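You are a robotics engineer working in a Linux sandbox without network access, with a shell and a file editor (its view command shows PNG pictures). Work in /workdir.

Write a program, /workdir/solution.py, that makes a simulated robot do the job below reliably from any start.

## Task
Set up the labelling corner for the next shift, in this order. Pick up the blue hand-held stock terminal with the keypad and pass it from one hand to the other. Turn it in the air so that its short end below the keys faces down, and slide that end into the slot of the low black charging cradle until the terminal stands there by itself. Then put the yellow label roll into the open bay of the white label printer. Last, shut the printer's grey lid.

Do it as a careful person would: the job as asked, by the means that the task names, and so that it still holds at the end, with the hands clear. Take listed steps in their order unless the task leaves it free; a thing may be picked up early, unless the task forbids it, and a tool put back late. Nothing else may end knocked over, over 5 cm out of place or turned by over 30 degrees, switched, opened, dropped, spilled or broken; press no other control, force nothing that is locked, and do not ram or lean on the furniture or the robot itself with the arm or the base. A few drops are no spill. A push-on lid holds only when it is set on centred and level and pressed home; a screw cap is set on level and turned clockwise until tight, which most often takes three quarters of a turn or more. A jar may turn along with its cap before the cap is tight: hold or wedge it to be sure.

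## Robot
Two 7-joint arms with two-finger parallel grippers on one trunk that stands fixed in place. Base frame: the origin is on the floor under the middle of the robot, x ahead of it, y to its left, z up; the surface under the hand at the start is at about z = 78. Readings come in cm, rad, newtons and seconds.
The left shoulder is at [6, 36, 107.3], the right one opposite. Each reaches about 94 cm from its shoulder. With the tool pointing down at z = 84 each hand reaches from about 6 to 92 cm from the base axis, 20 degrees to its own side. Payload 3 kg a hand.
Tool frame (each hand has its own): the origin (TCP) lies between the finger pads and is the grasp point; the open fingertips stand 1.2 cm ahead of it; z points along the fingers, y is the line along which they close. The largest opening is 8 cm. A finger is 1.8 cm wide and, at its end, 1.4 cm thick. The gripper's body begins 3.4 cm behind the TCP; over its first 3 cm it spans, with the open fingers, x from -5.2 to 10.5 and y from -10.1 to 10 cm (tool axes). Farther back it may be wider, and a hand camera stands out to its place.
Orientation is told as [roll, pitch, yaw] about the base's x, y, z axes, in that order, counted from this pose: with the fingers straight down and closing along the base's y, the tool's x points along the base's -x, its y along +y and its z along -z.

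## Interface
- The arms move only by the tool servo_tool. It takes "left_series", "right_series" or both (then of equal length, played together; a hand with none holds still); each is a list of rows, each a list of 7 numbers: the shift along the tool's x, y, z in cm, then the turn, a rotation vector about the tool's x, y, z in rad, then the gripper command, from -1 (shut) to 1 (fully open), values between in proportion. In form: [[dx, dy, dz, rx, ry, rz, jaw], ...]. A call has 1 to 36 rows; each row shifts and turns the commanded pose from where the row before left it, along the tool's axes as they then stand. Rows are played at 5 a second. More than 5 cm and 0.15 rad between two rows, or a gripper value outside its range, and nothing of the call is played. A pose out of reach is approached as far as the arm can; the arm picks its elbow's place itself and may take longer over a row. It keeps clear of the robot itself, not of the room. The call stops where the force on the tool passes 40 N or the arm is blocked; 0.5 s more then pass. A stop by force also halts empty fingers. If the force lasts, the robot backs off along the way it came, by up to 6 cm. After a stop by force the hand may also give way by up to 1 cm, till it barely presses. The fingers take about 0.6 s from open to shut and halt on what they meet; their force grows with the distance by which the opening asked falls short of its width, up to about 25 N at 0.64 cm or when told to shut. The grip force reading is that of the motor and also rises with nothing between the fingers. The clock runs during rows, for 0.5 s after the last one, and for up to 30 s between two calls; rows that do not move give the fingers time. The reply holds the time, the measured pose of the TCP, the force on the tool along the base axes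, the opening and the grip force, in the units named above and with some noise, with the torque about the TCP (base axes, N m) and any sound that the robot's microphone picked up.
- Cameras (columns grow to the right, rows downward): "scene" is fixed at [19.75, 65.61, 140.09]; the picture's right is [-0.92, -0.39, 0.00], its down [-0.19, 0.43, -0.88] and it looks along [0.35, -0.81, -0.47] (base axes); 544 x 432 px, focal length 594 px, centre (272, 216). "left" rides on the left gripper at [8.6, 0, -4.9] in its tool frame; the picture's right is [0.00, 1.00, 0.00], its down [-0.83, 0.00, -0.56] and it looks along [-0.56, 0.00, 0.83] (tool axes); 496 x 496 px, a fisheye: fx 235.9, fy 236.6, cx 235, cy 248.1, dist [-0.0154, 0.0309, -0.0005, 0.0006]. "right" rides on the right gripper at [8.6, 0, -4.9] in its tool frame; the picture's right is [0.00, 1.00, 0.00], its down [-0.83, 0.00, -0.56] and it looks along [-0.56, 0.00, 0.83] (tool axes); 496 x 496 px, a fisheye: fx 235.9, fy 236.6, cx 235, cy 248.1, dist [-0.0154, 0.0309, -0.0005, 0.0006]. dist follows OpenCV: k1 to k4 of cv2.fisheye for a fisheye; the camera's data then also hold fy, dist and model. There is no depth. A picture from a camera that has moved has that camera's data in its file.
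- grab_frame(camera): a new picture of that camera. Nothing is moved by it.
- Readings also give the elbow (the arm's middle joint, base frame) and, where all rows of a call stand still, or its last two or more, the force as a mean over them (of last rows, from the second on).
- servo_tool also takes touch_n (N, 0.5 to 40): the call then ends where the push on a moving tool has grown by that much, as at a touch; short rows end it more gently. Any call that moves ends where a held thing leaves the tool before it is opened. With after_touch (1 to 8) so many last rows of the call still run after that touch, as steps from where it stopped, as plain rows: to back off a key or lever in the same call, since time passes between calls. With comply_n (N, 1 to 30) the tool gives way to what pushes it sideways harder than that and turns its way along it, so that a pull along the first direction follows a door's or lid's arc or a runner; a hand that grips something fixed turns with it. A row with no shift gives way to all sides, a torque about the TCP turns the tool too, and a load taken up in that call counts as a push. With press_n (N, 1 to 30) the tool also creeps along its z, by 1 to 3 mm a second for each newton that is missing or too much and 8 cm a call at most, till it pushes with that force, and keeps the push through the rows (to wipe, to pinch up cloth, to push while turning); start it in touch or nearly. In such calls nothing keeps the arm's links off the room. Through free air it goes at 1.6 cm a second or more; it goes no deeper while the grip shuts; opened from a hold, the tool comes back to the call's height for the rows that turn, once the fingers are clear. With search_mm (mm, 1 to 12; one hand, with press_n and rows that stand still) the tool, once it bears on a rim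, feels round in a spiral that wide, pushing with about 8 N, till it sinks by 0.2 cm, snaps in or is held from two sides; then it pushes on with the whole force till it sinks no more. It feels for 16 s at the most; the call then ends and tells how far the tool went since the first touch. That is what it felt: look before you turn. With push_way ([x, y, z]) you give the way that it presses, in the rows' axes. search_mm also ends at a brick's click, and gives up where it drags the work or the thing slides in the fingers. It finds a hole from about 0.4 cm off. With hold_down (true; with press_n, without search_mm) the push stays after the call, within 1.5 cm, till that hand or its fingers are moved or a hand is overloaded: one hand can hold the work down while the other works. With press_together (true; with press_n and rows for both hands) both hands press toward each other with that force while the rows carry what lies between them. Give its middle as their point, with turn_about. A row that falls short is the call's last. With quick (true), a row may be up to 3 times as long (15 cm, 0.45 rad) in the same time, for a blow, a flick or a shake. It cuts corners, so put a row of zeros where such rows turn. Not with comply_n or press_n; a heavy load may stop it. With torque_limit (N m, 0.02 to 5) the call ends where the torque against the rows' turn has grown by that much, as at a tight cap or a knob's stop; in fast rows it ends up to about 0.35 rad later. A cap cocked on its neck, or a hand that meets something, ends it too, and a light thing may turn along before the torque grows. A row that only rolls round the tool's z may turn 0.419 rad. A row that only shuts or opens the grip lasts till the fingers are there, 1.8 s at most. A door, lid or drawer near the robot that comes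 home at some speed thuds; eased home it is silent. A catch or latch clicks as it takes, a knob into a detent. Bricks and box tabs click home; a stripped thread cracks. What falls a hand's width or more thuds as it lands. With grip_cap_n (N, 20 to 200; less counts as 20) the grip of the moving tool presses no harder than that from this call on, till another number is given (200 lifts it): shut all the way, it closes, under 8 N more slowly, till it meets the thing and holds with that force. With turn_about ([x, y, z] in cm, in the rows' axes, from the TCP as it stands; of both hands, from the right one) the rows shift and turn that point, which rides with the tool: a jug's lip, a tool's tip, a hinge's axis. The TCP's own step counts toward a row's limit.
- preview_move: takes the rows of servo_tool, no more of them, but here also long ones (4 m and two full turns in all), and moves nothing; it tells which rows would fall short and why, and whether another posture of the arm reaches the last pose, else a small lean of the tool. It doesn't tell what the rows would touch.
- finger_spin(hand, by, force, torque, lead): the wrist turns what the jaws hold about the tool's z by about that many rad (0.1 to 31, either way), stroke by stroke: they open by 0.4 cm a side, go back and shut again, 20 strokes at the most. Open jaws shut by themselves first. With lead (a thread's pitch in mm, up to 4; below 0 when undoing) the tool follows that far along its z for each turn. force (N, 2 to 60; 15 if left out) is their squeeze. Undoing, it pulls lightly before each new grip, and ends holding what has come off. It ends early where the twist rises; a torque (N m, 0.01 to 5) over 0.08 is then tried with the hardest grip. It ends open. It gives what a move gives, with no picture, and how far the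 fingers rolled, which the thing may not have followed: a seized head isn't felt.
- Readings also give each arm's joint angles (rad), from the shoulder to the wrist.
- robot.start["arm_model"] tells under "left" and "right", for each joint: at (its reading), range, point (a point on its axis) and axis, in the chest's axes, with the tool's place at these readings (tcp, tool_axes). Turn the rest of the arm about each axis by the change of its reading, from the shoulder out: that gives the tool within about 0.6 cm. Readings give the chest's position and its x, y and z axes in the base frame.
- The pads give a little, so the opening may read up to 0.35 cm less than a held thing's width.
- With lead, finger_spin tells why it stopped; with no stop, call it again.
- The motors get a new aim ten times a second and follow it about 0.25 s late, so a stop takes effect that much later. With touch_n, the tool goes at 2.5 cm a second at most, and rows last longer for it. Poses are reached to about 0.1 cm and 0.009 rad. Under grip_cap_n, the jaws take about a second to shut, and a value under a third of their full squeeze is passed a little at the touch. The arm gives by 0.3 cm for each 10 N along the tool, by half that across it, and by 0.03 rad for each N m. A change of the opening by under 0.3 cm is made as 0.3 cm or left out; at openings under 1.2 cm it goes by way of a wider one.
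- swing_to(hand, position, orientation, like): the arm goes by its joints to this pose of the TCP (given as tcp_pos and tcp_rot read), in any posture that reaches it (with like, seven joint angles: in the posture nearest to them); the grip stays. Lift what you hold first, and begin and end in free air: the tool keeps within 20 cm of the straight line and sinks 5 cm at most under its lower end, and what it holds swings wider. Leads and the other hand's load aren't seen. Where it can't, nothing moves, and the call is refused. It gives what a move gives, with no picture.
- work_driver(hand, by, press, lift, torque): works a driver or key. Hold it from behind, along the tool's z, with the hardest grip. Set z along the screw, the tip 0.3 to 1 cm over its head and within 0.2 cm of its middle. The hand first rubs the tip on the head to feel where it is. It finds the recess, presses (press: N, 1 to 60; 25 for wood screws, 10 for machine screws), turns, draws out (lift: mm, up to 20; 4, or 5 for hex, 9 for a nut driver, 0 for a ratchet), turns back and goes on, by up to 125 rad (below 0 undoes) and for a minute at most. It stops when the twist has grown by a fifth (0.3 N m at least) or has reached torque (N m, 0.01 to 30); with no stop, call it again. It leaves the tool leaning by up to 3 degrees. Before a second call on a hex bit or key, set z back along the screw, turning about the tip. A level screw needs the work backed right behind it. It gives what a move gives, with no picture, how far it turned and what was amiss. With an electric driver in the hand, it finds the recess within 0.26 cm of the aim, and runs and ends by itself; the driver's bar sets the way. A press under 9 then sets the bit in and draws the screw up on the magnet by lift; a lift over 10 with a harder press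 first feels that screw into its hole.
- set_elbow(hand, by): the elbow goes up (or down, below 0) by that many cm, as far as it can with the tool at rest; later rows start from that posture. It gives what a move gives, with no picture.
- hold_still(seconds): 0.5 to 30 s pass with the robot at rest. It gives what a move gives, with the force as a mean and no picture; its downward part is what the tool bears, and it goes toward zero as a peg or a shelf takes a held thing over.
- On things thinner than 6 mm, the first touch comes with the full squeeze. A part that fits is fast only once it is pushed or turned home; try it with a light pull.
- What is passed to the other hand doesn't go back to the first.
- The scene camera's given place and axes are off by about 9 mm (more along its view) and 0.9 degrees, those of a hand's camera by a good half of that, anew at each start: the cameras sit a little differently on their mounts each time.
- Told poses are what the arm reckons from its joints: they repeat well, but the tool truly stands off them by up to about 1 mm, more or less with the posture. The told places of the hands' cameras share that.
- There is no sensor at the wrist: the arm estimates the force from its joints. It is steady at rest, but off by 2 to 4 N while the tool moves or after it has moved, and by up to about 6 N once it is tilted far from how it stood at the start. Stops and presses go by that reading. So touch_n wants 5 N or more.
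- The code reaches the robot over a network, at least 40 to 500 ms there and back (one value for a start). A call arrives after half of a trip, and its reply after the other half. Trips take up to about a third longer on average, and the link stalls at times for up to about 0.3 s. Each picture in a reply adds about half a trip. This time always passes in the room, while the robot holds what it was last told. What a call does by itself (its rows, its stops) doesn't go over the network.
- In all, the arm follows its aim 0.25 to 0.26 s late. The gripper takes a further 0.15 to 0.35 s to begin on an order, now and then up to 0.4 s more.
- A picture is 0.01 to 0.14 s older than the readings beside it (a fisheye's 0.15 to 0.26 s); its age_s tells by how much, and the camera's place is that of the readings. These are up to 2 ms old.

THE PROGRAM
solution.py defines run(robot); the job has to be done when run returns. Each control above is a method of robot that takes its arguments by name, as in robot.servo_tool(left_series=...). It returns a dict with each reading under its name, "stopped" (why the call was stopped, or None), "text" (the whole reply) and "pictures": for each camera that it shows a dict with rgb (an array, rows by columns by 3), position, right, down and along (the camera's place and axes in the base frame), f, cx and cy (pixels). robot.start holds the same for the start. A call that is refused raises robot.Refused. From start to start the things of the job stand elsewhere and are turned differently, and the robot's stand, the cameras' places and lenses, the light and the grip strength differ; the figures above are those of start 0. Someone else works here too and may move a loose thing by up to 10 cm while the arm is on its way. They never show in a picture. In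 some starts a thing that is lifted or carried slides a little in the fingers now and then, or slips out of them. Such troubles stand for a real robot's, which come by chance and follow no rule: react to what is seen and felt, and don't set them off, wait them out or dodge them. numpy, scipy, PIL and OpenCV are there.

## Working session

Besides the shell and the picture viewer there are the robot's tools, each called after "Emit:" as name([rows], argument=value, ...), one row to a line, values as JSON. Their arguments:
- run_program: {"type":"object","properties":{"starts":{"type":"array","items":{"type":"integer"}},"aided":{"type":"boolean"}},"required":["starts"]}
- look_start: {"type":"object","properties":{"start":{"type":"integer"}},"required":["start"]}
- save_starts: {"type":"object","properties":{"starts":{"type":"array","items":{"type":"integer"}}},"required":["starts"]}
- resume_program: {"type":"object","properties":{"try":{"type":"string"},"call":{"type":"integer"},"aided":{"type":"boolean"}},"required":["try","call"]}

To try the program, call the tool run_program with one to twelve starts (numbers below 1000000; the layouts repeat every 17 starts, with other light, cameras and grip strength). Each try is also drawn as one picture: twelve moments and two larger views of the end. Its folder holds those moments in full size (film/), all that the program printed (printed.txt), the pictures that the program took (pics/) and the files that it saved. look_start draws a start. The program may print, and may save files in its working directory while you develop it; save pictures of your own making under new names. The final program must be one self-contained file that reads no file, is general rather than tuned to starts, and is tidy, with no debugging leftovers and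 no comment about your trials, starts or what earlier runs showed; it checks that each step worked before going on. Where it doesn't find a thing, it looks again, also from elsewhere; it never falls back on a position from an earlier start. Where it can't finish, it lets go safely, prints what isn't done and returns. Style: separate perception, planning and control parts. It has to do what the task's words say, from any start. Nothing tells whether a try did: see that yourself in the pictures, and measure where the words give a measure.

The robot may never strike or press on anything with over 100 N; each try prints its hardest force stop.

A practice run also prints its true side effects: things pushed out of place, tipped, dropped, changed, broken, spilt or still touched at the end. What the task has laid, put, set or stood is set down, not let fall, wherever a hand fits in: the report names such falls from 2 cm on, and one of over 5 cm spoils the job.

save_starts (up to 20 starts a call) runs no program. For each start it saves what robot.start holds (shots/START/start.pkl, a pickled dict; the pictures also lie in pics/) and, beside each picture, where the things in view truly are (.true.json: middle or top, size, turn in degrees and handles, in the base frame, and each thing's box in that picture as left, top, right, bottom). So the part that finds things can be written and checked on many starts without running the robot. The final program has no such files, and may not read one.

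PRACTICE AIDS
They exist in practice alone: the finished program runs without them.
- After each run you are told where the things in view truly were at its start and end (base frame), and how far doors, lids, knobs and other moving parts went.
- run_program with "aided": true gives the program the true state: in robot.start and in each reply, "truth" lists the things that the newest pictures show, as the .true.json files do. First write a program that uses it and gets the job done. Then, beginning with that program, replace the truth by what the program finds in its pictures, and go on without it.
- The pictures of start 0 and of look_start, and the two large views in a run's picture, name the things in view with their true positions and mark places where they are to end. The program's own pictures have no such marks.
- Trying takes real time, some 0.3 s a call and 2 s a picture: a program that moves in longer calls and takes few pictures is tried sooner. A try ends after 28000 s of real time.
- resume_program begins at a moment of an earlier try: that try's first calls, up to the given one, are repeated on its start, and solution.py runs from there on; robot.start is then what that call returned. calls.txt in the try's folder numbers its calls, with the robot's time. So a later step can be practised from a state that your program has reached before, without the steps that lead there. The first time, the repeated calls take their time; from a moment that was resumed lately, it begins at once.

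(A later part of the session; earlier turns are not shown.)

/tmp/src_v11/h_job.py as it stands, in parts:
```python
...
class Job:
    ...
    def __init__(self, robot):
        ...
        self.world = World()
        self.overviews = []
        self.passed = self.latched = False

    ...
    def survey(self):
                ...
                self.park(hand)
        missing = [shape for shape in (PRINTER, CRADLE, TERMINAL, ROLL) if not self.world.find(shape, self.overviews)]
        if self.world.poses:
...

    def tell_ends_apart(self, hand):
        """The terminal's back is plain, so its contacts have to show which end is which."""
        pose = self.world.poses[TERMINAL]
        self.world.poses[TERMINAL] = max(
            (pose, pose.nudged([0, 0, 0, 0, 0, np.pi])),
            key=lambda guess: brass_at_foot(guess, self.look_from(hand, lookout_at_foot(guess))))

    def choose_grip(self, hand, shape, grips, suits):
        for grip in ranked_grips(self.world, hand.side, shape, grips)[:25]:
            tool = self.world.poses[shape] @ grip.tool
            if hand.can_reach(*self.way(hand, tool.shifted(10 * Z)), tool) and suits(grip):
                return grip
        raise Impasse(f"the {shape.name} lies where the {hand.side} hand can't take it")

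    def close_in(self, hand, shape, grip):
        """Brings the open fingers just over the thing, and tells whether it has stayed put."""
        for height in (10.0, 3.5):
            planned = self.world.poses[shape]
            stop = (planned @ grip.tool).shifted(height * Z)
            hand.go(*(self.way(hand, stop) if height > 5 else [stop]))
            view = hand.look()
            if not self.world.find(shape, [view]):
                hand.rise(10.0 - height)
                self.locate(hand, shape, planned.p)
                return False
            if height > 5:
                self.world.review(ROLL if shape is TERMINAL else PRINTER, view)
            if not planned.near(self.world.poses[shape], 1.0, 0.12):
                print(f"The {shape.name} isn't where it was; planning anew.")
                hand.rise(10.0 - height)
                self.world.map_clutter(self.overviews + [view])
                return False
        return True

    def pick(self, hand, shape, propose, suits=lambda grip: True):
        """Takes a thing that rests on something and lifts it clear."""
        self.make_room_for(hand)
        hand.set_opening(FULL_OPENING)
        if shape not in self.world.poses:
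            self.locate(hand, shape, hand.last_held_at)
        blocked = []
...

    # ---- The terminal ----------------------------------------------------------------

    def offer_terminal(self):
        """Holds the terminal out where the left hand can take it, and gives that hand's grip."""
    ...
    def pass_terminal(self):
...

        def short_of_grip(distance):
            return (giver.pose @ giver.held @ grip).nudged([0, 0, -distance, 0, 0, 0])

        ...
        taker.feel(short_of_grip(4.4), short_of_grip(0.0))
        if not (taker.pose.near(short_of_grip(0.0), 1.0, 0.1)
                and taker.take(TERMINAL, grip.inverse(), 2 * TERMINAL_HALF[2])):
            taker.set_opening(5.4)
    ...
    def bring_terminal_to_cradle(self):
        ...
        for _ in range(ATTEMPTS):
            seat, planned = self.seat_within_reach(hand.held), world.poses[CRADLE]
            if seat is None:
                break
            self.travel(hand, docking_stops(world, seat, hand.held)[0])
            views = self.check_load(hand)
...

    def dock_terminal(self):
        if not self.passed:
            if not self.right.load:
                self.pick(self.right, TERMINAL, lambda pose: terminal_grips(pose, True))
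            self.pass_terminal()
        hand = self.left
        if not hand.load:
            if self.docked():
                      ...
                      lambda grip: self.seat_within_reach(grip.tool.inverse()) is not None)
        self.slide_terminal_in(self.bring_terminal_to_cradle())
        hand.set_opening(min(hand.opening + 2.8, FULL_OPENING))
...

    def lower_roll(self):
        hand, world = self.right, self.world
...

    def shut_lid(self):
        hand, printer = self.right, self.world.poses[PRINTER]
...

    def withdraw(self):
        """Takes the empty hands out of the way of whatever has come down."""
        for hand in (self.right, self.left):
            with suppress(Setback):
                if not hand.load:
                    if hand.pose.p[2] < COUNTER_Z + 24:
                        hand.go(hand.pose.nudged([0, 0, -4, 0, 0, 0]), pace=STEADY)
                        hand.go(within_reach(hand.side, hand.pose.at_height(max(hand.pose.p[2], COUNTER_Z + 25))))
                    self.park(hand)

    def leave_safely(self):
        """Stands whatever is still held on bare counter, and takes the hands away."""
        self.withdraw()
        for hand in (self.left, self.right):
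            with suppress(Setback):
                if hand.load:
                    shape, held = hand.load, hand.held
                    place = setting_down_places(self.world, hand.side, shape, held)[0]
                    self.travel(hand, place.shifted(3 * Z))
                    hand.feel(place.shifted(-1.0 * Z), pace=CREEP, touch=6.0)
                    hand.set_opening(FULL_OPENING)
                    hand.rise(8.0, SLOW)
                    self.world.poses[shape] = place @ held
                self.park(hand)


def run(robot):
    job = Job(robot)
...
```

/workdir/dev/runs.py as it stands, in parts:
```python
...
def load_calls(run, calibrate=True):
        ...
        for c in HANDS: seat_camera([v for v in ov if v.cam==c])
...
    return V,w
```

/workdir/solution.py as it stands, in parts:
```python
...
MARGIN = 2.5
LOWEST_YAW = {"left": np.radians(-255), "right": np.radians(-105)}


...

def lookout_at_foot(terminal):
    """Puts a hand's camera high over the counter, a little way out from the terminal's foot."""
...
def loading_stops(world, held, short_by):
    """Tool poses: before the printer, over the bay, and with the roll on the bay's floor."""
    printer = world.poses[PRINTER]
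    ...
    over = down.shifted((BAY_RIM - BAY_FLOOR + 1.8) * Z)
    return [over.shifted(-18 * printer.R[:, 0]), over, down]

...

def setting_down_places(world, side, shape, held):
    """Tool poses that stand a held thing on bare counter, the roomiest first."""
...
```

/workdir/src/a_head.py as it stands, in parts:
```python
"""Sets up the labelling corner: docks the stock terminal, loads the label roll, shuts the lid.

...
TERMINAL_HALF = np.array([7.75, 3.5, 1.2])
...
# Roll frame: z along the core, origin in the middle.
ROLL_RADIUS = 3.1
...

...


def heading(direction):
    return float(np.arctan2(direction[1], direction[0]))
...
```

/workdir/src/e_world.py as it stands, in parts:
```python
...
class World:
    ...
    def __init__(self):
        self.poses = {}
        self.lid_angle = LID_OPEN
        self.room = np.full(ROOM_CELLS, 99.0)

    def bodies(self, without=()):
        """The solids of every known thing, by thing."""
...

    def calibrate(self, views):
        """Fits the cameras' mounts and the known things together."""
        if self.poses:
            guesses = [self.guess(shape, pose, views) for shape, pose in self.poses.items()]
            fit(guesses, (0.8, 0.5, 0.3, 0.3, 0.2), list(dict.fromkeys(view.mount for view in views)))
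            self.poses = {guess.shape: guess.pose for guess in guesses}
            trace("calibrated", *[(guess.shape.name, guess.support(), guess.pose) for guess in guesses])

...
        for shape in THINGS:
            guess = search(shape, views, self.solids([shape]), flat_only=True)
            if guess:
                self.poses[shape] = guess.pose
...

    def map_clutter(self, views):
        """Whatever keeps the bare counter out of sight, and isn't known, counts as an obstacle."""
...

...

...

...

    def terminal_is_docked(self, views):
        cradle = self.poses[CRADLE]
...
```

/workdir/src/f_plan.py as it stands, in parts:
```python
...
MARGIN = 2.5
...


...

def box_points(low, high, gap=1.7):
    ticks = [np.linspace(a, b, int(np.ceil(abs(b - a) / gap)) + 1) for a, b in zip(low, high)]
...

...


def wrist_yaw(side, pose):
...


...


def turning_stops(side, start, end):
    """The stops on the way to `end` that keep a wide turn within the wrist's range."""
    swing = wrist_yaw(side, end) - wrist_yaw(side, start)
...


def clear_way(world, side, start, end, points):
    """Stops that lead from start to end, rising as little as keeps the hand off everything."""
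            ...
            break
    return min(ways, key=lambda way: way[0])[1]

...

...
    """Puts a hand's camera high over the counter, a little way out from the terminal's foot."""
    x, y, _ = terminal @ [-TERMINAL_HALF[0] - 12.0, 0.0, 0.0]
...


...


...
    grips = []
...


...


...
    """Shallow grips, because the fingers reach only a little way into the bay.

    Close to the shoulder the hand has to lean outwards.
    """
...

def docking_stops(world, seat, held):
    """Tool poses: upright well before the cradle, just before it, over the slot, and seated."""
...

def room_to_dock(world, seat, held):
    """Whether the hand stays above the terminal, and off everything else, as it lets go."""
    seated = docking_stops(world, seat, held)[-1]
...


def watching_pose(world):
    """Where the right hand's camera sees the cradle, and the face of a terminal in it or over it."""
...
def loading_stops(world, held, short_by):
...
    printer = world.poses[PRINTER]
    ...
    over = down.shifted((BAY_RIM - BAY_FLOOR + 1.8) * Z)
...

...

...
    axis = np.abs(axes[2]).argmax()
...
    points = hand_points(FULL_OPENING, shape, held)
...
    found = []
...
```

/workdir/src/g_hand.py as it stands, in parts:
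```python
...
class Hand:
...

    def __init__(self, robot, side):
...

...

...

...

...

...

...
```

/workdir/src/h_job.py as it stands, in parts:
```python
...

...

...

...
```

```bash
cd /workdir; cat > /tmp/e2.py <<'EOF'
exec(open('/tmp/ed.py').read())
p='src/e_world.py'
span(p,'''    def calibrate(self, views):''','''    def map_clutter''','''    def calibrate(self, views):
        """Fits the cameras' mounts and the known things together."""
        if self.poses:
            guesses = [self.guess(shape, pose, views) for shape, pose in self.poses.items()]
            fit(guesses, (0.8, 0.5, 0.3, 0.3, 0.2), list(dict.fromkeys(view.mount for view in views)))
            self.poses = {guess.shape: guess.pose for guess in guesses}
            trace("calibrated", *[(guess.shape.name, guess.support(), guess.pose) for guess in guesses])

    def take_stock(self, views):
        """Calibrates on the things that show plainly, then looks for all of them; gives those not found."""
        for shape in THINGS:
            guess = search(shape, views, self.solids([shape]), flat_only=True)
            if guess:
                self.poses[shape] = guess.pose
        self.calibrate(views)
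        missing = [shape for shape in THINGS if not self.find(shape, views)]
        self.poses = {shape: pose for shape, pose in self.poses.items() if shape not in missing}
        self.calibrate(views)
        return missing

''')
sub(p,'''    def terminal_is_docked(self, views):''','''    def has_room(self, points):
        """Whether the points touch neither the counter nor a known thing."""
        return points[:, 2].min() > COUNTER_Z + 0.05 and (self.gaps(points)[1:] > 0.1).all()

    def plainness_of_foot(self, terminal, eye):
        """How squarely the terminal's foot would face a camera at `eye`; -1 where it is hidden."""
        sight = terminal @ (-TERMINAL_HALF[0] * X) - eye
        hidden = ray_hits(self.solids([TERMINAL]), eye, sight[None], 0.0, 1.0, 0.3)[0]
        return -1.0 if hidden else unit(sight) @ terminal.R[:, 0]

    def settle_ends(self, view):
        """The view shows one end of the terminal: it is the foot if it has the contacts, else the other is."""
        pose = self.poses[TERMINAL]
        near = pose if (pose.p - view.pose.p) @ pose.R[:, 0] > 0 else pose.flipped(Z)
        contrast, best = max(((brass_at_foot(way, view), way) for way in (near, near.flipped(X))),
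                             key=lambda pair: pair[0])
        self.poses[TERMINAL] = best if contrast > 0.3 else near.flipped(Z)

    def terminal_is_docked(self, views):''')
sub('dev/runs.py','''        w.calibrate(ov)
        for sh in THINGS: w.find(sh,ov)
''','''        w.take_stock(ov)
''')

p='src/f_plan.py'
sub(p,'''LOWEST_YAW = {"left": np.radians(-255), "right": np.radians(-105)}
''','''# The tool's turn about the vertical, from the arm's heading, in the middle of the wrist's range.
WRIST_MIDDLE = {"left": -np.pi / 4, "right": np.pi / 4}
''')
span(p,'def wrist_yaw(side, pose):','def clear_way','''def easiest_yaw(side, pose):
    return heading(pose.p - SHOULDERS[side]) + WRIST_MIDDLE[side]


def wrist_yaw(side, pose):
    """The tool's turn about the vertical, counted so that it doesn't jump within the wrist's range."""
    _, _, sine, cosine = Rotation.from_matrix(pose.R @ TOOL_DOWN).as_quat()
    return wrapped(2 * np.arctan2(sine, cosine), easiest_yaw(side, pose) - np.pi)


def arm_strain(side, pose):
    """0 where the arm is at ease; from 1 on it would be stretched, folded or wrung too far."""
    span, twist = arm_span(side, pose), abs(wrist_yaw(side, pose) - easiest_yaw(side, pose))
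    return max(0.0, 1 - (ARM_STRETCHED - span) / 1.5, 1 - (span - ARM_FOLDED) / 4.0, (twist - 1.9) / 0.7)


def turning_stops(side, start, end):
    """The stops on the way to `end` that keep a wide turn within the wrist's range."""
    swing = wrist_yaw(side, end) - wrist_yaw(side, start)
    count = int(np.ceil(abs(swing) / 1.9))
    parts = np.arange(1, count) / count
    return [Pose(start.p + part * (end.p - start.p), turn(part * swing * Z) @ start.R) for part in parts] + [end]


''')
span(p,'def lookout_at_foot(terminal):','def docking_stops','''def lookout_at_foot(side, terminal):
    """Puts a hand's camera high over the counter, a little way out from the terminal's foot."""
    x, y, _ = terminal @ [-TERMINAL_HALF[0] - 12.0, 0.0, 0.0]
    return within_reach(side, station((max(x + 7.5, 28.0), y, COUNTER_Z + 23), 0, 10))


def backed_off(tool, distance):
    """The tool's pose raised as steeply as it can be without sweeping the fingers sideways."""
    closing = tool.R[:, 1]
    return tool.shifted(distance * unit(Z - closing[2] * closing))


def terminal_grips(places, leans, camera_sides=(-X,)):
    """Grips from every side of the terminal, in its frame; those on its faces keep off the keys."""
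    grips = []
    for up, camera_side, rise in product((Z, -Z, Y, -Y), camera_sides, (0.0, 0.2, 0.5)):
        width, top = (2 * TERMINAL_HALF[1], 0.5) if up[2] else (2 * TERMINAL_HALF[2], 1.8)
        axes = np.column_stack([camera_side, np.cross(camera_side, up), -up])
        for (i, along), (j, lean) in product(enumerate(places), enumerate(leans)):
            if up[2] or not KEYPAD[0] < along < KEYPAD[1]:
                tool = Pose(along * X + (top + rise) * up, axes @ turn(np.radians(lean) * Y))
                grips.append(Grip(tool, width, 0.3 * (i + j) + 2 * rise))
    return grips


# The first hand leaves the screen end free, the second one takes that end and so leaves the foot free.
PASSING_GRIPS = terminal_grips((-1.2, -2.5, -4.0, -5.8), (0, -8))
TAKING_GRIPS = [Grip(Pose((TERMINAL_HALF[0] - 2.6) * X, np.column_stack([side * Y, -side * Z, -X])),
                     2 * TERMINAL_HALF[2], 0.0) for side in (1, -1)]
DOCKING_GRIPS = terminal_grips((4.6, 5.5), (38, 30, 20, 55, 70)) + TAKING_GRIPS
ANY_GRIPS = terminal_grips((0.0, 2.5, -2.5, 4.6, -4.6, 6.0, -6.0), (0, 20, 38, -12), (-X, X))


def roll_grips(pose, liked_yaw):
    """Shallow grips, because the fingers reach only a little way into the bay.

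    Close to the shoulder the hand has to lean outwards.
    """
    core = pose.R[:, 2] * np.sign(pose.R[2, 2] or 1.0)
    if core[2] > 0.7:
        up, ways = core, [(yaw, 0.6, 0.8 * abs(wrapped(yaw - liked_yaw))) for yaw in ALL_YAWS]
    else:
        up, ways = unit(Z - core[2] * core), [(heading(core) + quarters * np.pi / 2, depth, dislike) for
                                              quarters, depth, dislike in ((1, 0.9, 0), (3, 0.9, 0), (0, 2.3, 3), (2, 2.3, 3))]
    return [Grip(pose.inverse() @ Pose(pose.p + (ROLL_HALF - depth) * up, tipping(Z, up) @ tool_axes(yaw, lean)),
                 2 * ROLL_RADIUS, dislike + 10 * lean) for yaw, depth, dislike in ways for lean in (0.0, 0.17, 0.26, 0.35)]


def ranked_grips(world, side, shape, grips):
    """The grips that the hand has room and reach for, the roomiest and best liked first."""
    points = hand_points(FULL_OPENING)
    costs = {}
    for index, grip in enumerate(grips):
        tool = world.poses[shape] @ grip.tool
        if tool.R[2, 2] > -0.3 or abs(tool.R[2, 1]) > 0.75:
            continue
        descent = [backed_off(tool, distance) for distance in (0, 3, 6, 10)]
        strain = max(arm_strain(side, pose) for pose in descent)
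        if strain < 1 and world.has_room(np.concatenate([pose @ points for pose in descent])):
            costs[index] = grip.dislike + 3 * strain + crowding(world, descent, points, [shape])
    return [grips[index] for index in sorted(costs, key=costs.get)]


def meetings(world, held):
    """Where to pass the terminal, low over bare counter: its pose and the left hand's grip, the best first."""
    if (held.inverse().p[0]) > 0.6:
        return []
    giver_points, taker_points = hand_points(FULL_OPENING, TERMINAL, held), hand_points(FULL_OPENING)
    found = []
    for x, y, height, quarters, grip in product((42, 38, 46, 34), (0, 4, -4, 8, -8), (11, 16), range(4), TAKING_GRIPS):
        axes = turn(np.radians(25) * X) @ turn(np.pi / 2 * Z) @ turn(quarters * np.pi / 2 * X)
        terminal = Pose((x, y, COUNTER_Z + height), axes)
        giver, taker = terminal @ held.inverse(), terminal @ grip.tool
        strain = max(arm_strain("right", giver), arm_strain("left", taker))
        if giver.R[2, 2] > -0.3 or strain >= 1:
            continue
        cost = (crowding(world, [giver], giver_points) + crowding(world, [taker, taker.nudged([0, 0, -7, 0, 0, 0])], taker_points)
                + 0.3 * crowding(world, [Pose((x, y, COUNTER_Z + 2), turn(np.pi / 2 * Z))], body_points(TERMINAL)))
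        found.append((cost + 3 * strain + 0.04 * np.hypot(x - 42, y) + 0.2 * height, terminal, grip))
    return [(terminal, grip) for _, terminal, grip in sorted(found, key=lambda meeting: meeting[0])]


''')
span(p,'def room_to_dock','def watching_pose','''def room_to_dock(world, seat, held):
    """Whether the hand stays above the terminal, and off everything else, as it lets go."""
    seated = docking_stops(world, seat, held)[-1]
    return seated.R[2, 2] < -0.2 and arm_strain("left", seated) < 1 and world.has_room(seated @ hand_points(FULL_OPENING))


''')
sub(p,'''    """Tool poses: before the printer, over the bay, and with the roll on the bay's floor."""''',
'''    """Tool poses: low before the printer, higher there, over the bay, and with the roll on the bay's floor."""''')
sub(p,'''    return [over.shifted(-18 * printer.R[:, 0]), over, down]''',
'''    ahead = printer.R[:, 0]
    return [down.shifted(-23 * ahead + 2.5 * Z), over.shifted(-17 * ahead), over, down]''')
span(p,'def setting_down_places',None,'''def laying_places(world, side, shape, held):
    """Tool poses that lay a held thing on bare counter, the roomiest and handiest first."""
    axes = TOOL_DOWN @ held.R
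    axis = np.abs(axes[2]).argmax()
    level = tipping(axes[:, axis] * np.sign(axes[2, axis]), Z) @ TOOL_DOWN
    height = COUNTER_Z - (Pose(R=level @ held.R) @ body_points(shape))[:, 2].min()
    points = hand_points(FULL_OPENING, shape, held)
    halo = np.c_[disc(7.0, 8.0) * 1.5, np.full(len(disc(7.0, 8.0)), COUNTER_Z + 3.0)]
    found = []
    for x, y, yaw in product((42, 37, 47), (4, 0, -4, 8, -8), ALL_YAWS[::4]):
        lying = Pose((x, y, height), turn(yaw * Z) @ level @ held.R)
        tool, next_grip = lying @ held.inverse(), Pose(lying.p, tool_axes(lying.yaw))
        cost = crowding(world, [tool.shifted(0.5 * Z)], points) + 0.5 * crowding(world, [Pose((x, y, 0))], halo)
        found.append((cost + 8 * arm_strain(side, tool) + 5 * arm_strain(side, next_grip)
                      + 0.2 * abs(wrist_yaw(side, next_grip)) + 0.04 * np.hypot(x - 42, y), tool))
    return [tool for _, tool in sorted(found, key=lambda place: place[0])]


''')
sub('src/a_head.py','''def heading(direction):''','''def tipping(start, end):
    """The smallest turn that brings one direction onto another."""
    return turn(unit(np.cross(start, end)) * np.arccos(np.clip(start @ end, -1.0, 1.0)))


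def heading(direction):''')
sub('src/a_head.py','''# Roll frame:''','''KEYPAD = (-5.3, 2.9)
# Roll frame:''')

p='src/g_hand.py'
sub(p,'''        self.heard_click = False

''','''        self.heard_click = False
        self.easy_posture = list(robot.start[f"{side}_joint angles"])

''')
sub(p,'''    def rise(self, by, pace=None):''','''    def unwind(self, goal):
        """Swings the arm to the goal by its joints, into a posture like the one that it began with."""
        orientation = Rotation.from_matrix(goal.R @ TOOL_DOWN).as_euler("xyz")
        with suppress(self.robot.Refused):
            self._note(self.robot.swing_to(hand=self.side, position=goal.p.tolist(),
                                           orientation=orientation.tolist(), like=self.easy_posture))
            trace("swing", self.side, self.pose, np.array(self.reply[f"{self.side}_joint angles"]))

    def rise(self, by, pace=None):''')
span(p,'''    def set_opening(self, opening):''','''    def look(self''','''    def set_opening(self, opening):
        """Opens or shuts the fingers; a stop halts them, so the order may have to be given again."""
        self.load, self.asked_opening = None, opening
        for _ in range(3):
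            if abs(self.opening - opening) < 0.1 or self._play([self.pose] * 4):
                return

    def take(self, shape, held, width):
        """Shuts the fingers, the last bit from close by, and tells whether they hold something of that width."""
        self.set_opening(width + 0.4)
        self.set_opening(0.0)
        if abs(self.opening - width) > 0.45 or self.reply[f"{self.side}_grasp_force"] < 8.0:
            return False
        self.load, self.held, self.load_width, self.last_held_at = shape, held, self.opening, self.pose.p
        return True

''')
EOF
python /tmp/e2.py; grep -n "grasp_force" runs/011_start1/printed.txt | head -3; python - <<'EOF'
import pickle
L=pickle.load(open('/workdir/runs/011_start1/calls.pkl','rb'))
print(L[0][2].keys())
print([(i,r['right_grip_width'],r['right_grasp_force'],r['left_grip_width'],r['left_grasp_force']) for i,(n,k,r) in enumerate(L) if n=='servo_tool' and (r['right_grasp_force']>3 or r['left_grasp_force']>3)][:30])
for i,(n,k,r) in enumerate(L):
    if n=='servo_tool' and i<25: print(i,r['left_joint angles'],r['right_joint angles'],r['left_tcp_pos'],r['right_tcp_pos'])
EOF
```

```text
dict_keys(['stopped', 'text', 't', 'left_tcp_pos', 'left_tcp_rot', 'left_force', 'left_ft_torque', 'left_grip_width', 'left_grasp_force', 'left_joint angles', 'left_elbow', 'right_tcp_pos', 'right_tcp_rot', 'right_force', 'right_ft_torque', 'right_grip_width', 'right_grasp_force', 'right_joint angles', 'right_elbow', 'chest position', 'chest axes', 'truth', 'pictures', 'arm_model'])
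[(33, 7.0, 26.8, 7.99, 0.2), (36, 7.0, 26.9, 7.99, 0.0), (37, 7.0, 26.7, 5.4, 0.0), (39, 7.0, 26.2, 5.4, 0.1), (43, 7.0, 26.7, 5.4, 0.1), (46, 7.0, 26.5, 5.4, 0.0), (49, 7.0, 27.0, 5.4, 0.0), (50, 7.0, 26.9, 2.39, 27.1), (51, 7.99, 0.1, 2.39, 27.6), (52, 7.99, 0.0, 2.39, 27.1), (53, 7.99, 0.0, 2.39, 27.8), (55, 7.99, 0.0, 2.39, 27.0), (58, 7.99, 0.1, 2.39, 27.3), (60, 7.99, 0.0, 2.39, 27.2), (61, 7.99, 0.0, 2.39, 27.2), (66, 7.99, 0.1, 2.39, 27.2), (71, 7.99, 0.2, 2.39, 27.6), (92, 6.05, 27.0, 5.2, 0.1), (95, 6.05, 27.4, 5.2, 0.2), (97, 6.05, 26.9, 5.2, 0.0), (98, 6.05, 27.0, 5.2, 0.0), (99, 6.05, 26.9, 5.2, 0.1), (102, 6.05, 26.9, 5.2, 0.1), (103, 6.05, 26.8, 5.2, 0.1), (104, 6.05, 26.6, 5.2, 0.0), (105, 6.05, 27.0, 5.2, 0.1), (112, 0.0, 21.0, 5.2, 0.0), (114, 0.0, 21.0, 5.2, 0.0), (115, 0.0, 21.5, 5.2, 0.1), (116, 0.0, 20.8, 5.2, 0.2)]
1 [0.127, -0.012, 0.133, 1.772, 0.002, 1.382, 0.26] [0.171, -0.592, 0.04, 2.513, 0.026, 1.22, -0.154] [60.02, 21.57, 119.21] [42.04, -28.01, 111.95]
2 [0.148, -0.297, 0.103, 2.407, 0.037, 0.89, -0.037] [0.171, -0.593, 0.04, 2.515, 0.026, 1.218, -0.154] [51.97, 23.99, 107.99] [42.05, -28.01, 111.94]
5 [0.187, 0.147, 0.08, 1.955, -0.087, 1.096, -0.918] [0.171, -0.593, 0.04, 2.515, 0.026, 1.218, -0.154] [62.02, 22.02, 104.0] [42.02, -28.0, 111.96]
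8 [0.269, 0.159, 0.113, 1.965, 0.419, 1.082, 0.206] [0.171, -0.593, 0.04, 2.515, 0.026, 1.218, -0.154] [57.91, 8.98, 103.99] [42.02, -28.01, 111.96]
11 [0.08, -0.559, -0.07, 2.487, -0.038, 1.213, -0.314] [0.171, -0.593, 0.04, 2.515, 0.026, 1.218, -0.154] [43.92, 36.02, 111.95] [42.0, -27.98, 111.95]
12 [0.08, -0.557, -0.072, 2.487, -0.038, 1.21, -0.314] [0.171, -0.19, 0.162, 2.213, 0.147, 1.485, 0.281] [43.99, 36.03, 111.91] [43.96, -19.9, 108.07]
15 [0.08, -0.557, -0.07, 2.487, -0.038, 1.21, -0.314] [0.11, -0.086, 0.12, 2.211, 0.005, 0.963, 0.225] [44.02, 36.0, 111.9] [57.01, -24.12, 105.96]
18 [0.08, -0.557, -0.07, 2.487, -0.038, 1.21, -0.314] [0.251, 0.051, 0.248, 2.059, -0.161, 1.264, -0.478] [44.01, 36.0, 111.91] [52.03, -13.97, 103.92]
21 [0.08, -0.557, -0.07, 2.487, -0.038, 1.21, -0.314] [0.379, 0.253, 0.208, 1.813, 0.026, 1.129, 1.009] [44.01, 36.01, 111.9] [56.99, -1.96, 104.01]
```

```bash
cd /workdir; cat > /tmp/e3.py <<'EOF'
exec(open('/tmp/ed.py').read())
p='src/f_plan.py'
sub(p,'2 * TERMINAL_HALF[2], 0.0) for side in (1, -1)]','2 * TERMINAL_HALF[2], 1.0 - side) for side in (1, -1)]')
sub(p,'found.append((cost + 3 * strain + 0.04','found.append((cost + grip.dislike + 3 * strain + 0.04')
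sub(p,'    if (held.inverse().p[0]) > 0.6:','    if held.inverse().p[0] > 0.6:')
p='src/h_job.py'
sub(p,'''        self.overviews = []
''','''        self.overviews, self.failed_grips = [], []
''')
span(p,'''        missing = [shape for shape in (PRINTER''','''    # ---- The terminal ---''','''        for shape in self.world.take_stock(self.overviews):
            self.locate(self.left if shape is CRADLE else self.right, shape)
        self.world.map_clutter(self.overviews)

    # ---- Picking up and laying down --------------------------------------------------

    def get_ready(self, hand, shape):
        self.make_room_for(hand)
        hand.set_opening(FULL_OPENING)
        if shape not in self.world.poses:
            self.locate(hand, shape, hand.last_held_at)

    def choose_grip(self, hand, shape, grips, suits=lambda held: True):
        """The best grip within reach that suits what comes next and hasn't failed before, or None."""
        pose = self.world.poses[shape]
        grips = [grip for grip in grips if not any((pose @ grip.tool).near(tool, 0.9, 0.2) for tool in self.failed_grips)]
        for grip in ranked_grips(self.world, hand.side, shape, grips)[:20]:
            tool = pose @ grip.tool
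            if hand.can_reach(*self.way(hand, backed_off(tool, 10.0)), tool) and suits(grip.tool.inverse()):
                return grip
        return None

    def stays_put(self, hand, shape):
        """Looks at a thing on the way to it, and tells whether it is where the grip was planned for."""
        planned, view = self.world.poses[shape], hand.look()
        if not self.world.find(shape, [view]):
            del self.world.poses[shape]
            hand.last_held_at = planned.p
            return False
        self.world.review(ROLL if shape is TERMINAL else PRINTER, view)
        if not planned.near(self.world.poses[shape], 1.0, 0.12):
            print(f"The {shape.name} isn't where it was; planning anew.")
            self.world.map_clutter(self.overviews + [view])
            return False
        return True

    def descend_on(self, hand, shape, grip):
        """Brings the open fingers round a thing, looking twice on the way, and tells whether they got there."""
        self.travel(hand, backed_off(self.world.poses[shape] @ grip.tool, 10.0))
        for start, end in ((10.0, 3.5), (3.3, 0.0)):
            if not self.stays_put(hand, shape):
                return False
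            tool = self.world.poses[shape] @ grip.tool
            goal = backed_off(tool, end)
            if hand.feel(backed_off(tool, start), goal) and not hand.pose.near(goal, 0.5, 0.05):
                print(f"The {hand.side} hand met something on its way to the {shape.name}.")
                self.failed_grips.append(tool)
                return False
        return True

    def pick(self, hand, shape, grip):
        """One attempt to take a resting thing and lift it clear."""
        if grip is None:
            if not self.failed_grips:
                raise Impasse(f"the {shape.name} lies where the {hand.side} hand can't take it")
            self.failed_grips.clear()
            return
        lift_end = backed_off(self.world.poses[shape] @ grip.tool, 10.0)
        if self.descend_on(hand, shape, grip):
            if hand.take(shape, grip.tool.inverse(), grip.width):
                self.check_load(hand)
                if hand.held.near(grip.tool.inverse(), 1.0, 0.15):
                    del self.world.poses[shape]
                    hand.rise(4.5)
                    return
            print(f"The {hand.side} hand got no proper hold of the {shape.name}.")
            self.failed_grips.append(hand.pose)
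            hand.set_opening(FULL_OPENING)
        hand.go(lift_end, pace=STEADY)

    def lay_down(self, hand):
        shape, held = hand.load, hand.held
        for place in laying_places(self.world, hand.side, shape, held)[:20]:
            way = self.way(hand, place.shifted(3 * Z))
            if hand.can_reach(*way, place):
                hand.go(*way)
                hand.feel(place.shifted(-1.0 * Z), pace=CREEP, touch=6.0)
                hand.set_opening(FULL_OPENING)
                self.world.poses[shape] = place @ held
                hand.rise(10.0, STEADY)
                return
        raise Impasse(f"there is no place to lay the {shape.name} down")

''')
span(p,'''    def offer_terminal(self):''','''        def short_of_grip''','''    def tell_ends_apart(self, hand):
        """The terminal's back is plain, so its contacts have to show which end is which."""
        pose = self.world.poses[TERMINAL]
        _, lookout = max(((self.world.plainness_of_foot(way, (lookout @ hand.mount.told).p), lookout)
                          for way in (pose, pose.flipped(Z)) for lookout in [lookout_at_foot(hand.side, way)]),
                         key=lambda pair: pair[0])
        view = self.look_from(hand, lookout)
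        self.world.find(TERMINAL, [view])
        if self.world.poses[TERMINAL].R[2, 2] < 0.7:
            self.world.settle_ends(view)

    def hold_terminal(self, hand, grips, suits):
        """Gets the terminal into a grip that suits; where it lies badly for that, it is laid in the open first."""
        for _ in range(2 * ATTEMPTS):
            if hand.load:
                if suits(hand.held):
                    return
                print("This grip on the terminal won't do; laying it down to take it anew.")
                self.lay_down(hand)
            self.get_ready(hand, TERMINAL)
            if self.world.poses[TERMINAL].R[2, 2] < 0.7:
                self.tell_ends_apart(hand)
            self.pick(hand, TERMINAL, self.choose_grip(hand, TERMINAL, grips, suits)
                      or self.choose_grip(hand, TERMINAL, ANY_GRIPS))
        raise Impasse(f"the {hand.side} hand gets no proper hold of the terminal")

    def meeting_within_reach(self, held):
        """The terminal's pose for the pass and the left hand's grip on it, or None."""
        for terminal, grip in meetings(self.world, held)[:12]:
            tool = terminal @ grip.tool
            if (self.right.can_reach(*turning_stops("right", self.right.pose, terminal @ held.inverse()))
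                    and self.left.can_reach(*self.way(self.left, tool.nudged([0, 0, -9, 0, 0, 0])), tool)):
                return terminal, grip
        return None

    def pass_terminal(self):
        giver, taker = self.right, self.left
        self.make_room_for(giver)
        self.hold_terminal(giver, PASSING_GRIPS, self.meeting_within_reach)
        terminal, grip = self.meeting_within_reach(giver.held)
        taker.set_opening(5.4)
        self.travel(giver, terminal @ giver.held.inverse())

''')
sub(p,'return (giver.pose @ giver.held @ grip).nudged','return (giver.pose @ giver.held @ grip.tool).nudged')
sub(p,'''        if not (taker.pose.near(short_of_grip(0.0), 1.0, 0.1)
                and taker.take(TERMINAL, grip.inverse(), 2 * TERMINAL_HALF[2])):''','''        if not (taker.pose.near(short_of_grip(0.0), 1.0, 0.1) and taker.take(TERMINAL, grip.tool.inverse(), grip.width)):''')
sub(p,'''            seat, planned = self.seat_within_reach(hand.held), world.poses[CRADLE]
            if seat is None:
                break
''','''            self.hold_terminal(hand, DOCKING_GRIPS, self.seat_within_reach)
            seat, planned = self.seat_within_reach(hand.held), world.poses[CRADLE]
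''')
span(p,'''    def dock_terminal(self):''','''        self.slide_terminal_in(self.bring''','''    def dock_terminal(self):
        hand = self.left
        if not self.passed:
            self.pass_terminal()
        elif not hand.load and self.docked():
            return
''')
span(p,'''    def lower_roll(self):''','''    def shut_lid(self):''','''    def hold_roll(self):
        """Gives the hand that holds the roll: the right one, unless only the left one can take it."""
        for _ in range(2 * ATTEMPTS):
            for hand in (self.right, self.left):
                if hand.load:
                    return hand
            self.get_ready(self.right, ROLL)
            grips = roll_grips(self.world.poses[ROLL], self.world.poses[PRINTER].yaw)
            for hand in (self.right, self.left):
                grip = self.choose_grip(hand, ROLL, grips)
                if grip:
                    self.get_ready(hand, ROLL)
                    break
            self.pick(hand, ROLL, grip)
        raise Impasse("neither hand gets a proper hold of the roll")

    def lower_roll(self, hand):
        world = self.world
        for short_by in (0.5, 1.1):
            low, before, over, bottom = loading_stops(world, hand.held, short_by)
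            if hand.can_reach(*turning_stops(hand.side, hand.pose, before), over, bottom):
                break
        self.travel(hand, low if hand.pose.p[2] < before.p[2] - 1.0 else before)
        hand.go(before, over)
        world.find(PRINTER, self.check_load(hand))
        _, before, over, bottom = loading_stops(world, hand.held, short_by)
        hand.go(over)
        hand.feel(bottom.shifted(3.0 * Z))
        hand.feel(bottom.shifted(-0.3 * Z), pace=CREEP, touch=6.0)
        if (hand.pose @ hand.held).p[2] > (bottom @ hand.held).p[2] + 3.5:
            hand.go(over, pace=SLOW)
            hand.go(before)
            raise Setback("the roll didn't go down into the bay")
        hand.rise(0.4, CREEP)
        hand.set_opening(hand.opening + 0.5)
        hand.go(hand.pose.at_height(over.p[2]), pace=SLOW)

    def loaded(self):
        self.make_room_for(self.right)
        printer = self.world.poses[PRINTER]
        return any(self.world.roll_is_in_bay([self.look_from(self.right, printer @ pose)])
                   for pose in (station((0, 0, 19)), station((-1, 0, 26), 0, -12)))

    def load_roll(self):
        if ROLL not in self.world.poses and not (self.right.load or self.left.load) and self.loaded():
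            return
        self.lower_roll(self.hold_roll())
        if not self.loaded():
            raise Setback("the roll isn't in the bay")

''')
span(p,'''    def withdraw(self):''','''def run(robot):''','''    def withdraw(self):
        """Takes the empty hands out of the way of whatever has come down, and their arms out of any tangle."""
        for hand in (self.right, self.left):
            if hand.load:
                continue
            with suppress(Setback):
                if hand.pose.p[2] < COUNTER_Z + 24:
                    hand.go(hand.pose.nudged([0, 0, -4, 0, 0, 0]), pace=STEADY)
                hand.go(within_reach(hand.side, hand.pose.at_height(max(hand.pose.p[2], COUNTER_Z + 31))))
                if hand.can_reach(*self.way(hand, PARKING[hand.side])):
                    self.park(hand)
            if hand.pose.p[2] > COUNTER_Z + 26:
                hand.unwind(PARKING[hand.side])

    def leave_safely(self):
        """Lays whatever is still held on bare counter, and takes the hands away."""
        for hand in (self.left, self.right):
            if hand.load:
                self.withdraw()
                with suppress(Setback, Impasse):
                    self.lay_down(hand)
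        self.withdraw()


''')
EOF
python /tmp/e3.py; grep -n last_held_at src/*.py
```

```text
src/g_hand.py:22:        self.load = self.held = self.load_width = self.last_held_at = None
src/g_hand.py:51:            self.last_held_at = self.pose.p
src/g_hand.py:125:        self.load, self.held, self.load_width, self.last_held_at = shape, held, self.opening, self.pose.p
src/h_job.py:79:            self.locate(hand, shape, hand.last_held_at)
src/h_job.py:96:            hand.last_held_at = planned.p
```

```bash
cd /workdir; cat > /tmp/e4.py <<'EOF'
exec(open('/tmp/ed.py').read())
p='src/g_hand.py'
sub(p,'''    def __init__(self, robot, side):
        self.robot, self.side, self.reply = robot, side, robot.start
''','''    def __init__(self, robot, side, last_places):
        self.robot, self.side, self.reply, self.last_places = robot, side, robot.start, last_places
''')
sub(p,'self.load = self.held = self.load_width = self.last_held_at = None','self.load = self.held = self.load_width = None')
sub(p,'            self.last_held_at = self.pose.p','            self.last_places[self.load] = self.pose.p')
sub(p,'self.load, self.held, self.load_width, self.last_held_at = shape, held, self.opening, self.pose.p','self.load, self.held, self.load_width = shape, held, self.opening')
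p='src/e_world.py'
sub(p,'''        self.poses = {}
''','''        self.poses, self.last_places = {}, {}
''')
sub(p,'''    def bodies(self''','''    def lose(self, shape):
        """The thing no longer stands where it did."""
        self.last_places[shape] = self.poses.pop(shape).p

    def bodies(self''')
p='src/f_plan.py'
span(p,'def lookout_at_foot','def backed_off','''def lookout_at_end(world, side, camera):
    """Puts a hand's camera a little way out from that end of the terminal which shows best."""
    found = []
    for way in (world.poses[TERMINAL], world.poses[TERMINAL].flipped(Z)):
        x, y, _ = way @ [-TERMINAL_HALF[0] - 12.0, 0.0, 0.0]
        lookout = within_reach(side, station((max(x + 7.5, 28.0), y, COUNTER_Z + 23), 0, 10))
        found.append((-world.plainness_of_foot(way, (lookout @ camera).p), lookout))
    return cheapest_first(found)[0]


''')
sub(p,'def box_points(','''def cheapest_first(options):
    """From pairs of a cost and an option, the options in the order of their costs."""
    return [option for _, option in sorted(options, key=lambda pair: pair[0])]


def box_points(''')
sub(p,'    return min(ways, key=lambda way: way[0])[1]','    return cheapest_first(ways)[0]')
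sub(p,'''    costs = {}
    for index, grip in enumerate(grips):''','''    found = []
    for grip in grips:''')
sub(p,'''            costs[index] = grip.dislike + 3 * strain + crowding(world, descent, points, [shape])
    return [grips[index] for index in sorted(costs, key=costs.get)]''','''            found.append((grip.dislike + 3 * strain + crowding(world, descent, points, [shape]), grip))
    return cheapest_first(found)''')
sub(p,'''0.2 * height, terminal, grip))
    return [(terminal, grip) for _, terminal, grip in sorted(found, key=lambda meeting: meeting[0])]''','''0.2 * height, (terminal, grip)))
    return cheapest_first(found)''')
sub(p,'    return [tool for _, tool in sorted(found, key=lambda place: place[0])]','    return cheapest_first(found)')
p='src/h_job.py'
sub(p,'ATTEMPTS = 6','ATTEMPTS = 8')
sub(p,'''        self.left, self.right = Hand(robot, "left"), Hand(robot, "right")
        self.world = World()
''','''        self.world = World()
        self.left, self.right = (Hand(robot, side, self.world.last_places) for side in HANDS)
''')
span(p,'    def locate(self','            views.append(self.overview','''    def locate(self, hand, shape):
        """Looks for a thing that is lost, first where it last was, then from one place after the other."""
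        self.make_room_for(hand)
        near, views = self.world.last_places.get(shape), []
        for pose in ([] if near is None else lookouts_over(near)) + LOOKOUTS[hand.side]:
''')
sub(p,'self.locate(hand, shape, hand.last_held_at)','self.locate(hand, shape)')
span(p,'    def stays_put(','            tool = self.world.poses[shape] @ grip.tool\n            goal','''    def stays_put(self, shape, view):
        """Whether a view taken on the way to a thing shows it where the grip was planned for."""
        planned = self.world.poses[shape]
        if not self.world.find(shape, [view]):
            self.world.lose(shape)
        elif planned.near(self.world.poses[shape], 1.0, 0.12):
            return True
        print(f"The {shape.name} isn't where it was; planning anew.")
        self.overviews.append(view)
        return False

    def descend_on(self, hand, shape, grip):
        """Brings the open fingers round a thing, looking twice on the way, and tells whether they got there."""
        self.travel(hand, backed_off(self.world.poses[shape] @ grip.tool, 10.0))
        for start, end in ((10.0, 3.5), (3.3, 0.0)):
            view = hand.look()
            if not self.stays_put(shape, view):
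                return False
            if end:
                self.world.review(ROLL if shape is TERMINAL else PRINTER, view)
''')
sub(p,'''            self.locate(hand, shape)

    def choose_grip''','''            self.locate(hand, shape)
        self.world.map_clutter(self.overviews)

    def choose_grip''')
sub(p,'''            self.locate(self.left if shape is CRADLE else self.right, shape)
        self.world.map_clutter(self.overviews)
''','''            self.locate(self.left if shape is CRADLE else self.right, shape)
        self.world.map_clutter(self.overviews)
''')
sub(p,'                    del self.world.poses[shape]\n','                    self.world.lose(shape)\n')
span(p,'''        pose = self.world.poses[TERMINAL]
        _, lookout''','        self.world.find(TERMINAL, [view])','''        view = self.look_from(hand, lookout_at_end(self.world, hand.side, hand.mount.told))
''')
span(p,'    def hold_terminal(','            self.get_ready(hand, TERMINAL)','''    def hold_terminal(self, hand, grips, plan_for):
        """Gets the terminal into a grip for which there is a plan, and gives that plan.

        Where it lies badly for such a grip, it is first taken anyhow and laid in the open.
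        """
        for _ in range(ATTEMPTS):
            if hand.load:
                plan = plan_for(hand.held)
                if plan:
                    return plan
                print("This grip on the terminal won't do; laying it down to take it anew.")
                self.lay_down(hand)
''')
sub(p,'self.choose_grip(hand, TERMINAL, grips, suits)\n','self.choose_grip(hand, TERMINAL, grips, plan_for)\n')
sub(p,'''        self.hold_terminal(giver, PASSING_GRIPS, self.meeting_within_reach)
        terminal, grip = self.meeting_within_reach(giver.held)
''','''        terminal, grip = self.hold_terminal(giver, PASSING_GRIPS, self.meeting_within_reach)
''')
sub(p,'''            self.hold_terminal(hand, DOCKING_GRIPS, self.seat_within_reach)
            seat, planned = self.seat_within_reach(hand.held), world.poses[CRADLE]
''','''            seat, planned = self.hold_terminal(hand, DOCKING_GRIPS, self.seat_within_reach), world.poses[CRADLE]
''')
sub(p,'''                self.locate(self.right, CRADLE, planned.p)
''','''                world.lose(CRADLE)
                self.locate(self.right, CRADLE)
''')
sub(p,'''        hand.feel(bottom.shifted(3.0 * Z))
''','''        rim = world.poses[PRINTER].p[2] + BAY_RIM
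        hand.feel(bottom.at_height(rim + 1.0))
''')
sub(p,'if (hand.pose @ hand.held).p[2] > (bottom @ hand.held).p[2] + 3.5:','if hand.pose.p[2] > rim - 0.3:')
sub(p,'''        if ROLL not in self.world.poses and not (self.right.load or self.left.load) and self.loaded():
''','''        lost = ROLL not in self.world.poses and not (self.right.load or self.left.load)
        if lost and self.world.over_printer(self.world.last_places[ROLL]) and self.loaded():
''')
sub(p,'for _ in range(2 * ATTEMPTS):','for _ in range(ATTEMPTS):')
EOF
python /tmp/e4.py; ./build.sh dev; cat > /tmp/t2.py <<'EOF'
exec(open('/workdir/dev/runs.py').read())
import time
for run,ns in (('011_start7',(26,29,80,83)),('011_start13',(81,84)),('011_start16',(78,81))):
    V,w=load_calls(run)
    for n in ns:
        v=V[n]; w.poses.pop(TERMINAL,None)
        t=time.process_time(); ok=w.find(TERMINAL,[v]); T=v.truth.get('stock terminal',{})
        P(run,n,ok,w.poses.get(TERMINAL),'true',T.get('centre'),T.get('yaw'),T.get('tilt'),time.process_time()-t)
        if ok:
            pose=w.poses[TERMINAL]
            P('   plain',[round(float(w.plainness_of_foot(x,v.pose.p)),2) for x in (pose,pose.flipped(Z))],[round(float(brass_at_foot(x,v)),2) for x in (pose,pose.flipped(X),pose.flipped(Y),pose.flipped(Z))])
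            w.settle_ends(v); P('   ->',w.poses[TERMINAL], w.poses[TERMINAL].R[:,0], w.poses[TERMINAL].R[:,2])
EOF
python /tmp/t2.py
```

```text
1793 solution.py
011_start7 26 True <49.69 2.96 79.19|0.0 0.0 -0.2> true [49.8, 3.0, 79.2] -90.00 90 1.75
   plain [0.42, -0.72] [0.76, -0.03, -0.01, 0.12]
   -> <49.69 2.96 79.19|0.0 0.0 -0.2> [ 1. -0. -0.] [ 0. -0.  1.]
011_start7 29 True <48.50 3.01 79.20|0.0 -0.0 -180.0> true [49.8, 3.0, 79.2] -90.00 90 1.81
   plain [0.27, -0.66] [-0.02, 0.04, 0.0, 0.0]
   -> <48.50 3.01 79.20|-0.0 0.0 0.0> [ 1.  0. -0.] [0. 0. 1.]
011_start7 80 True <65.27 16.25 79.20|0.0 -0.0 -33.7> true [65.3, 16.2, 79.4] -123.00 90 1.71
   plain [-0.11, -0.42] [-0.01, 0.03, 0.01, -0.02]
   -> <65.27 16.25 79.20|-0.0 0.0 146.3> [ 0.83 -0.55  0.  ] [ 0. -0. -1.]
011_start7 83 True <65.39 16.06 79.20|-0.0 -0.0 -33.6> true [65.3, 16.2, 79.4] -123.00 90 1.68
   plain [-0.71, 0.39] [0.0, 0.0, 0.05, -0.03]
   -> <65.39 16.06 79.20|-0.0 -0.0 -33.6> [-0.83  0.55 -0.  ] [-0. -0. -1.]
011_start13 81 True <55.73 8.05 81.50|90.0 -0.0 -98.4> true [55.7, 8.1, 81.5] 170.00 90 1.66
   plain [0.43, -0.74] [1.05, -0.09, 0.04, 0.3]
   -> <55.73 8.05 81.50|90.0 -0.0 -98.4> [ 0.15  0.99 -0.  ] [ 0.99 -0.15  0.  ]
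011_start13 84 True <55.70 8.03 81.50|90.0 0.0 -97.8> true [55.7, 8.1, 81.5] 170.00 90 1.80
   plain [-0.73, 0.42] [0.09, 0.33, 0.14, -0.03]
   -> <55.70 8.03 81.50|90.0 0.0 -97.8> [0.14 0.99 0.  ] [ 0.99 -0.14  0.  ]
011_start16 78 True <51.04 16.74 79.20|-0.0 -0.0 178.6> true [51.0, 16.7, 79.3] -91.00 90 1.90
   plain [0.4, -0.7] [0.0, -0.01, 0.0, 0.01]
   -> <51.04 16.74 79.20|0.0 0.0 -1.4> [-1.    0.02  0.  ] [-0.  0. -1.]
011_start16 81 True <50.53 16.70 79.06|1.9 -4.0 -1.1> true [51.0, 16.7, 79.3] -91.00 90 1.88
   plain [0.45, -0.73] [0.77, -0.05, 0.0, 0.0]
   -> <50.53 16.70 79.06|1.9 -4.0 -1.1> [-1.    0.02 -0.07] [ 0.07  0.03 -1.  ]
```

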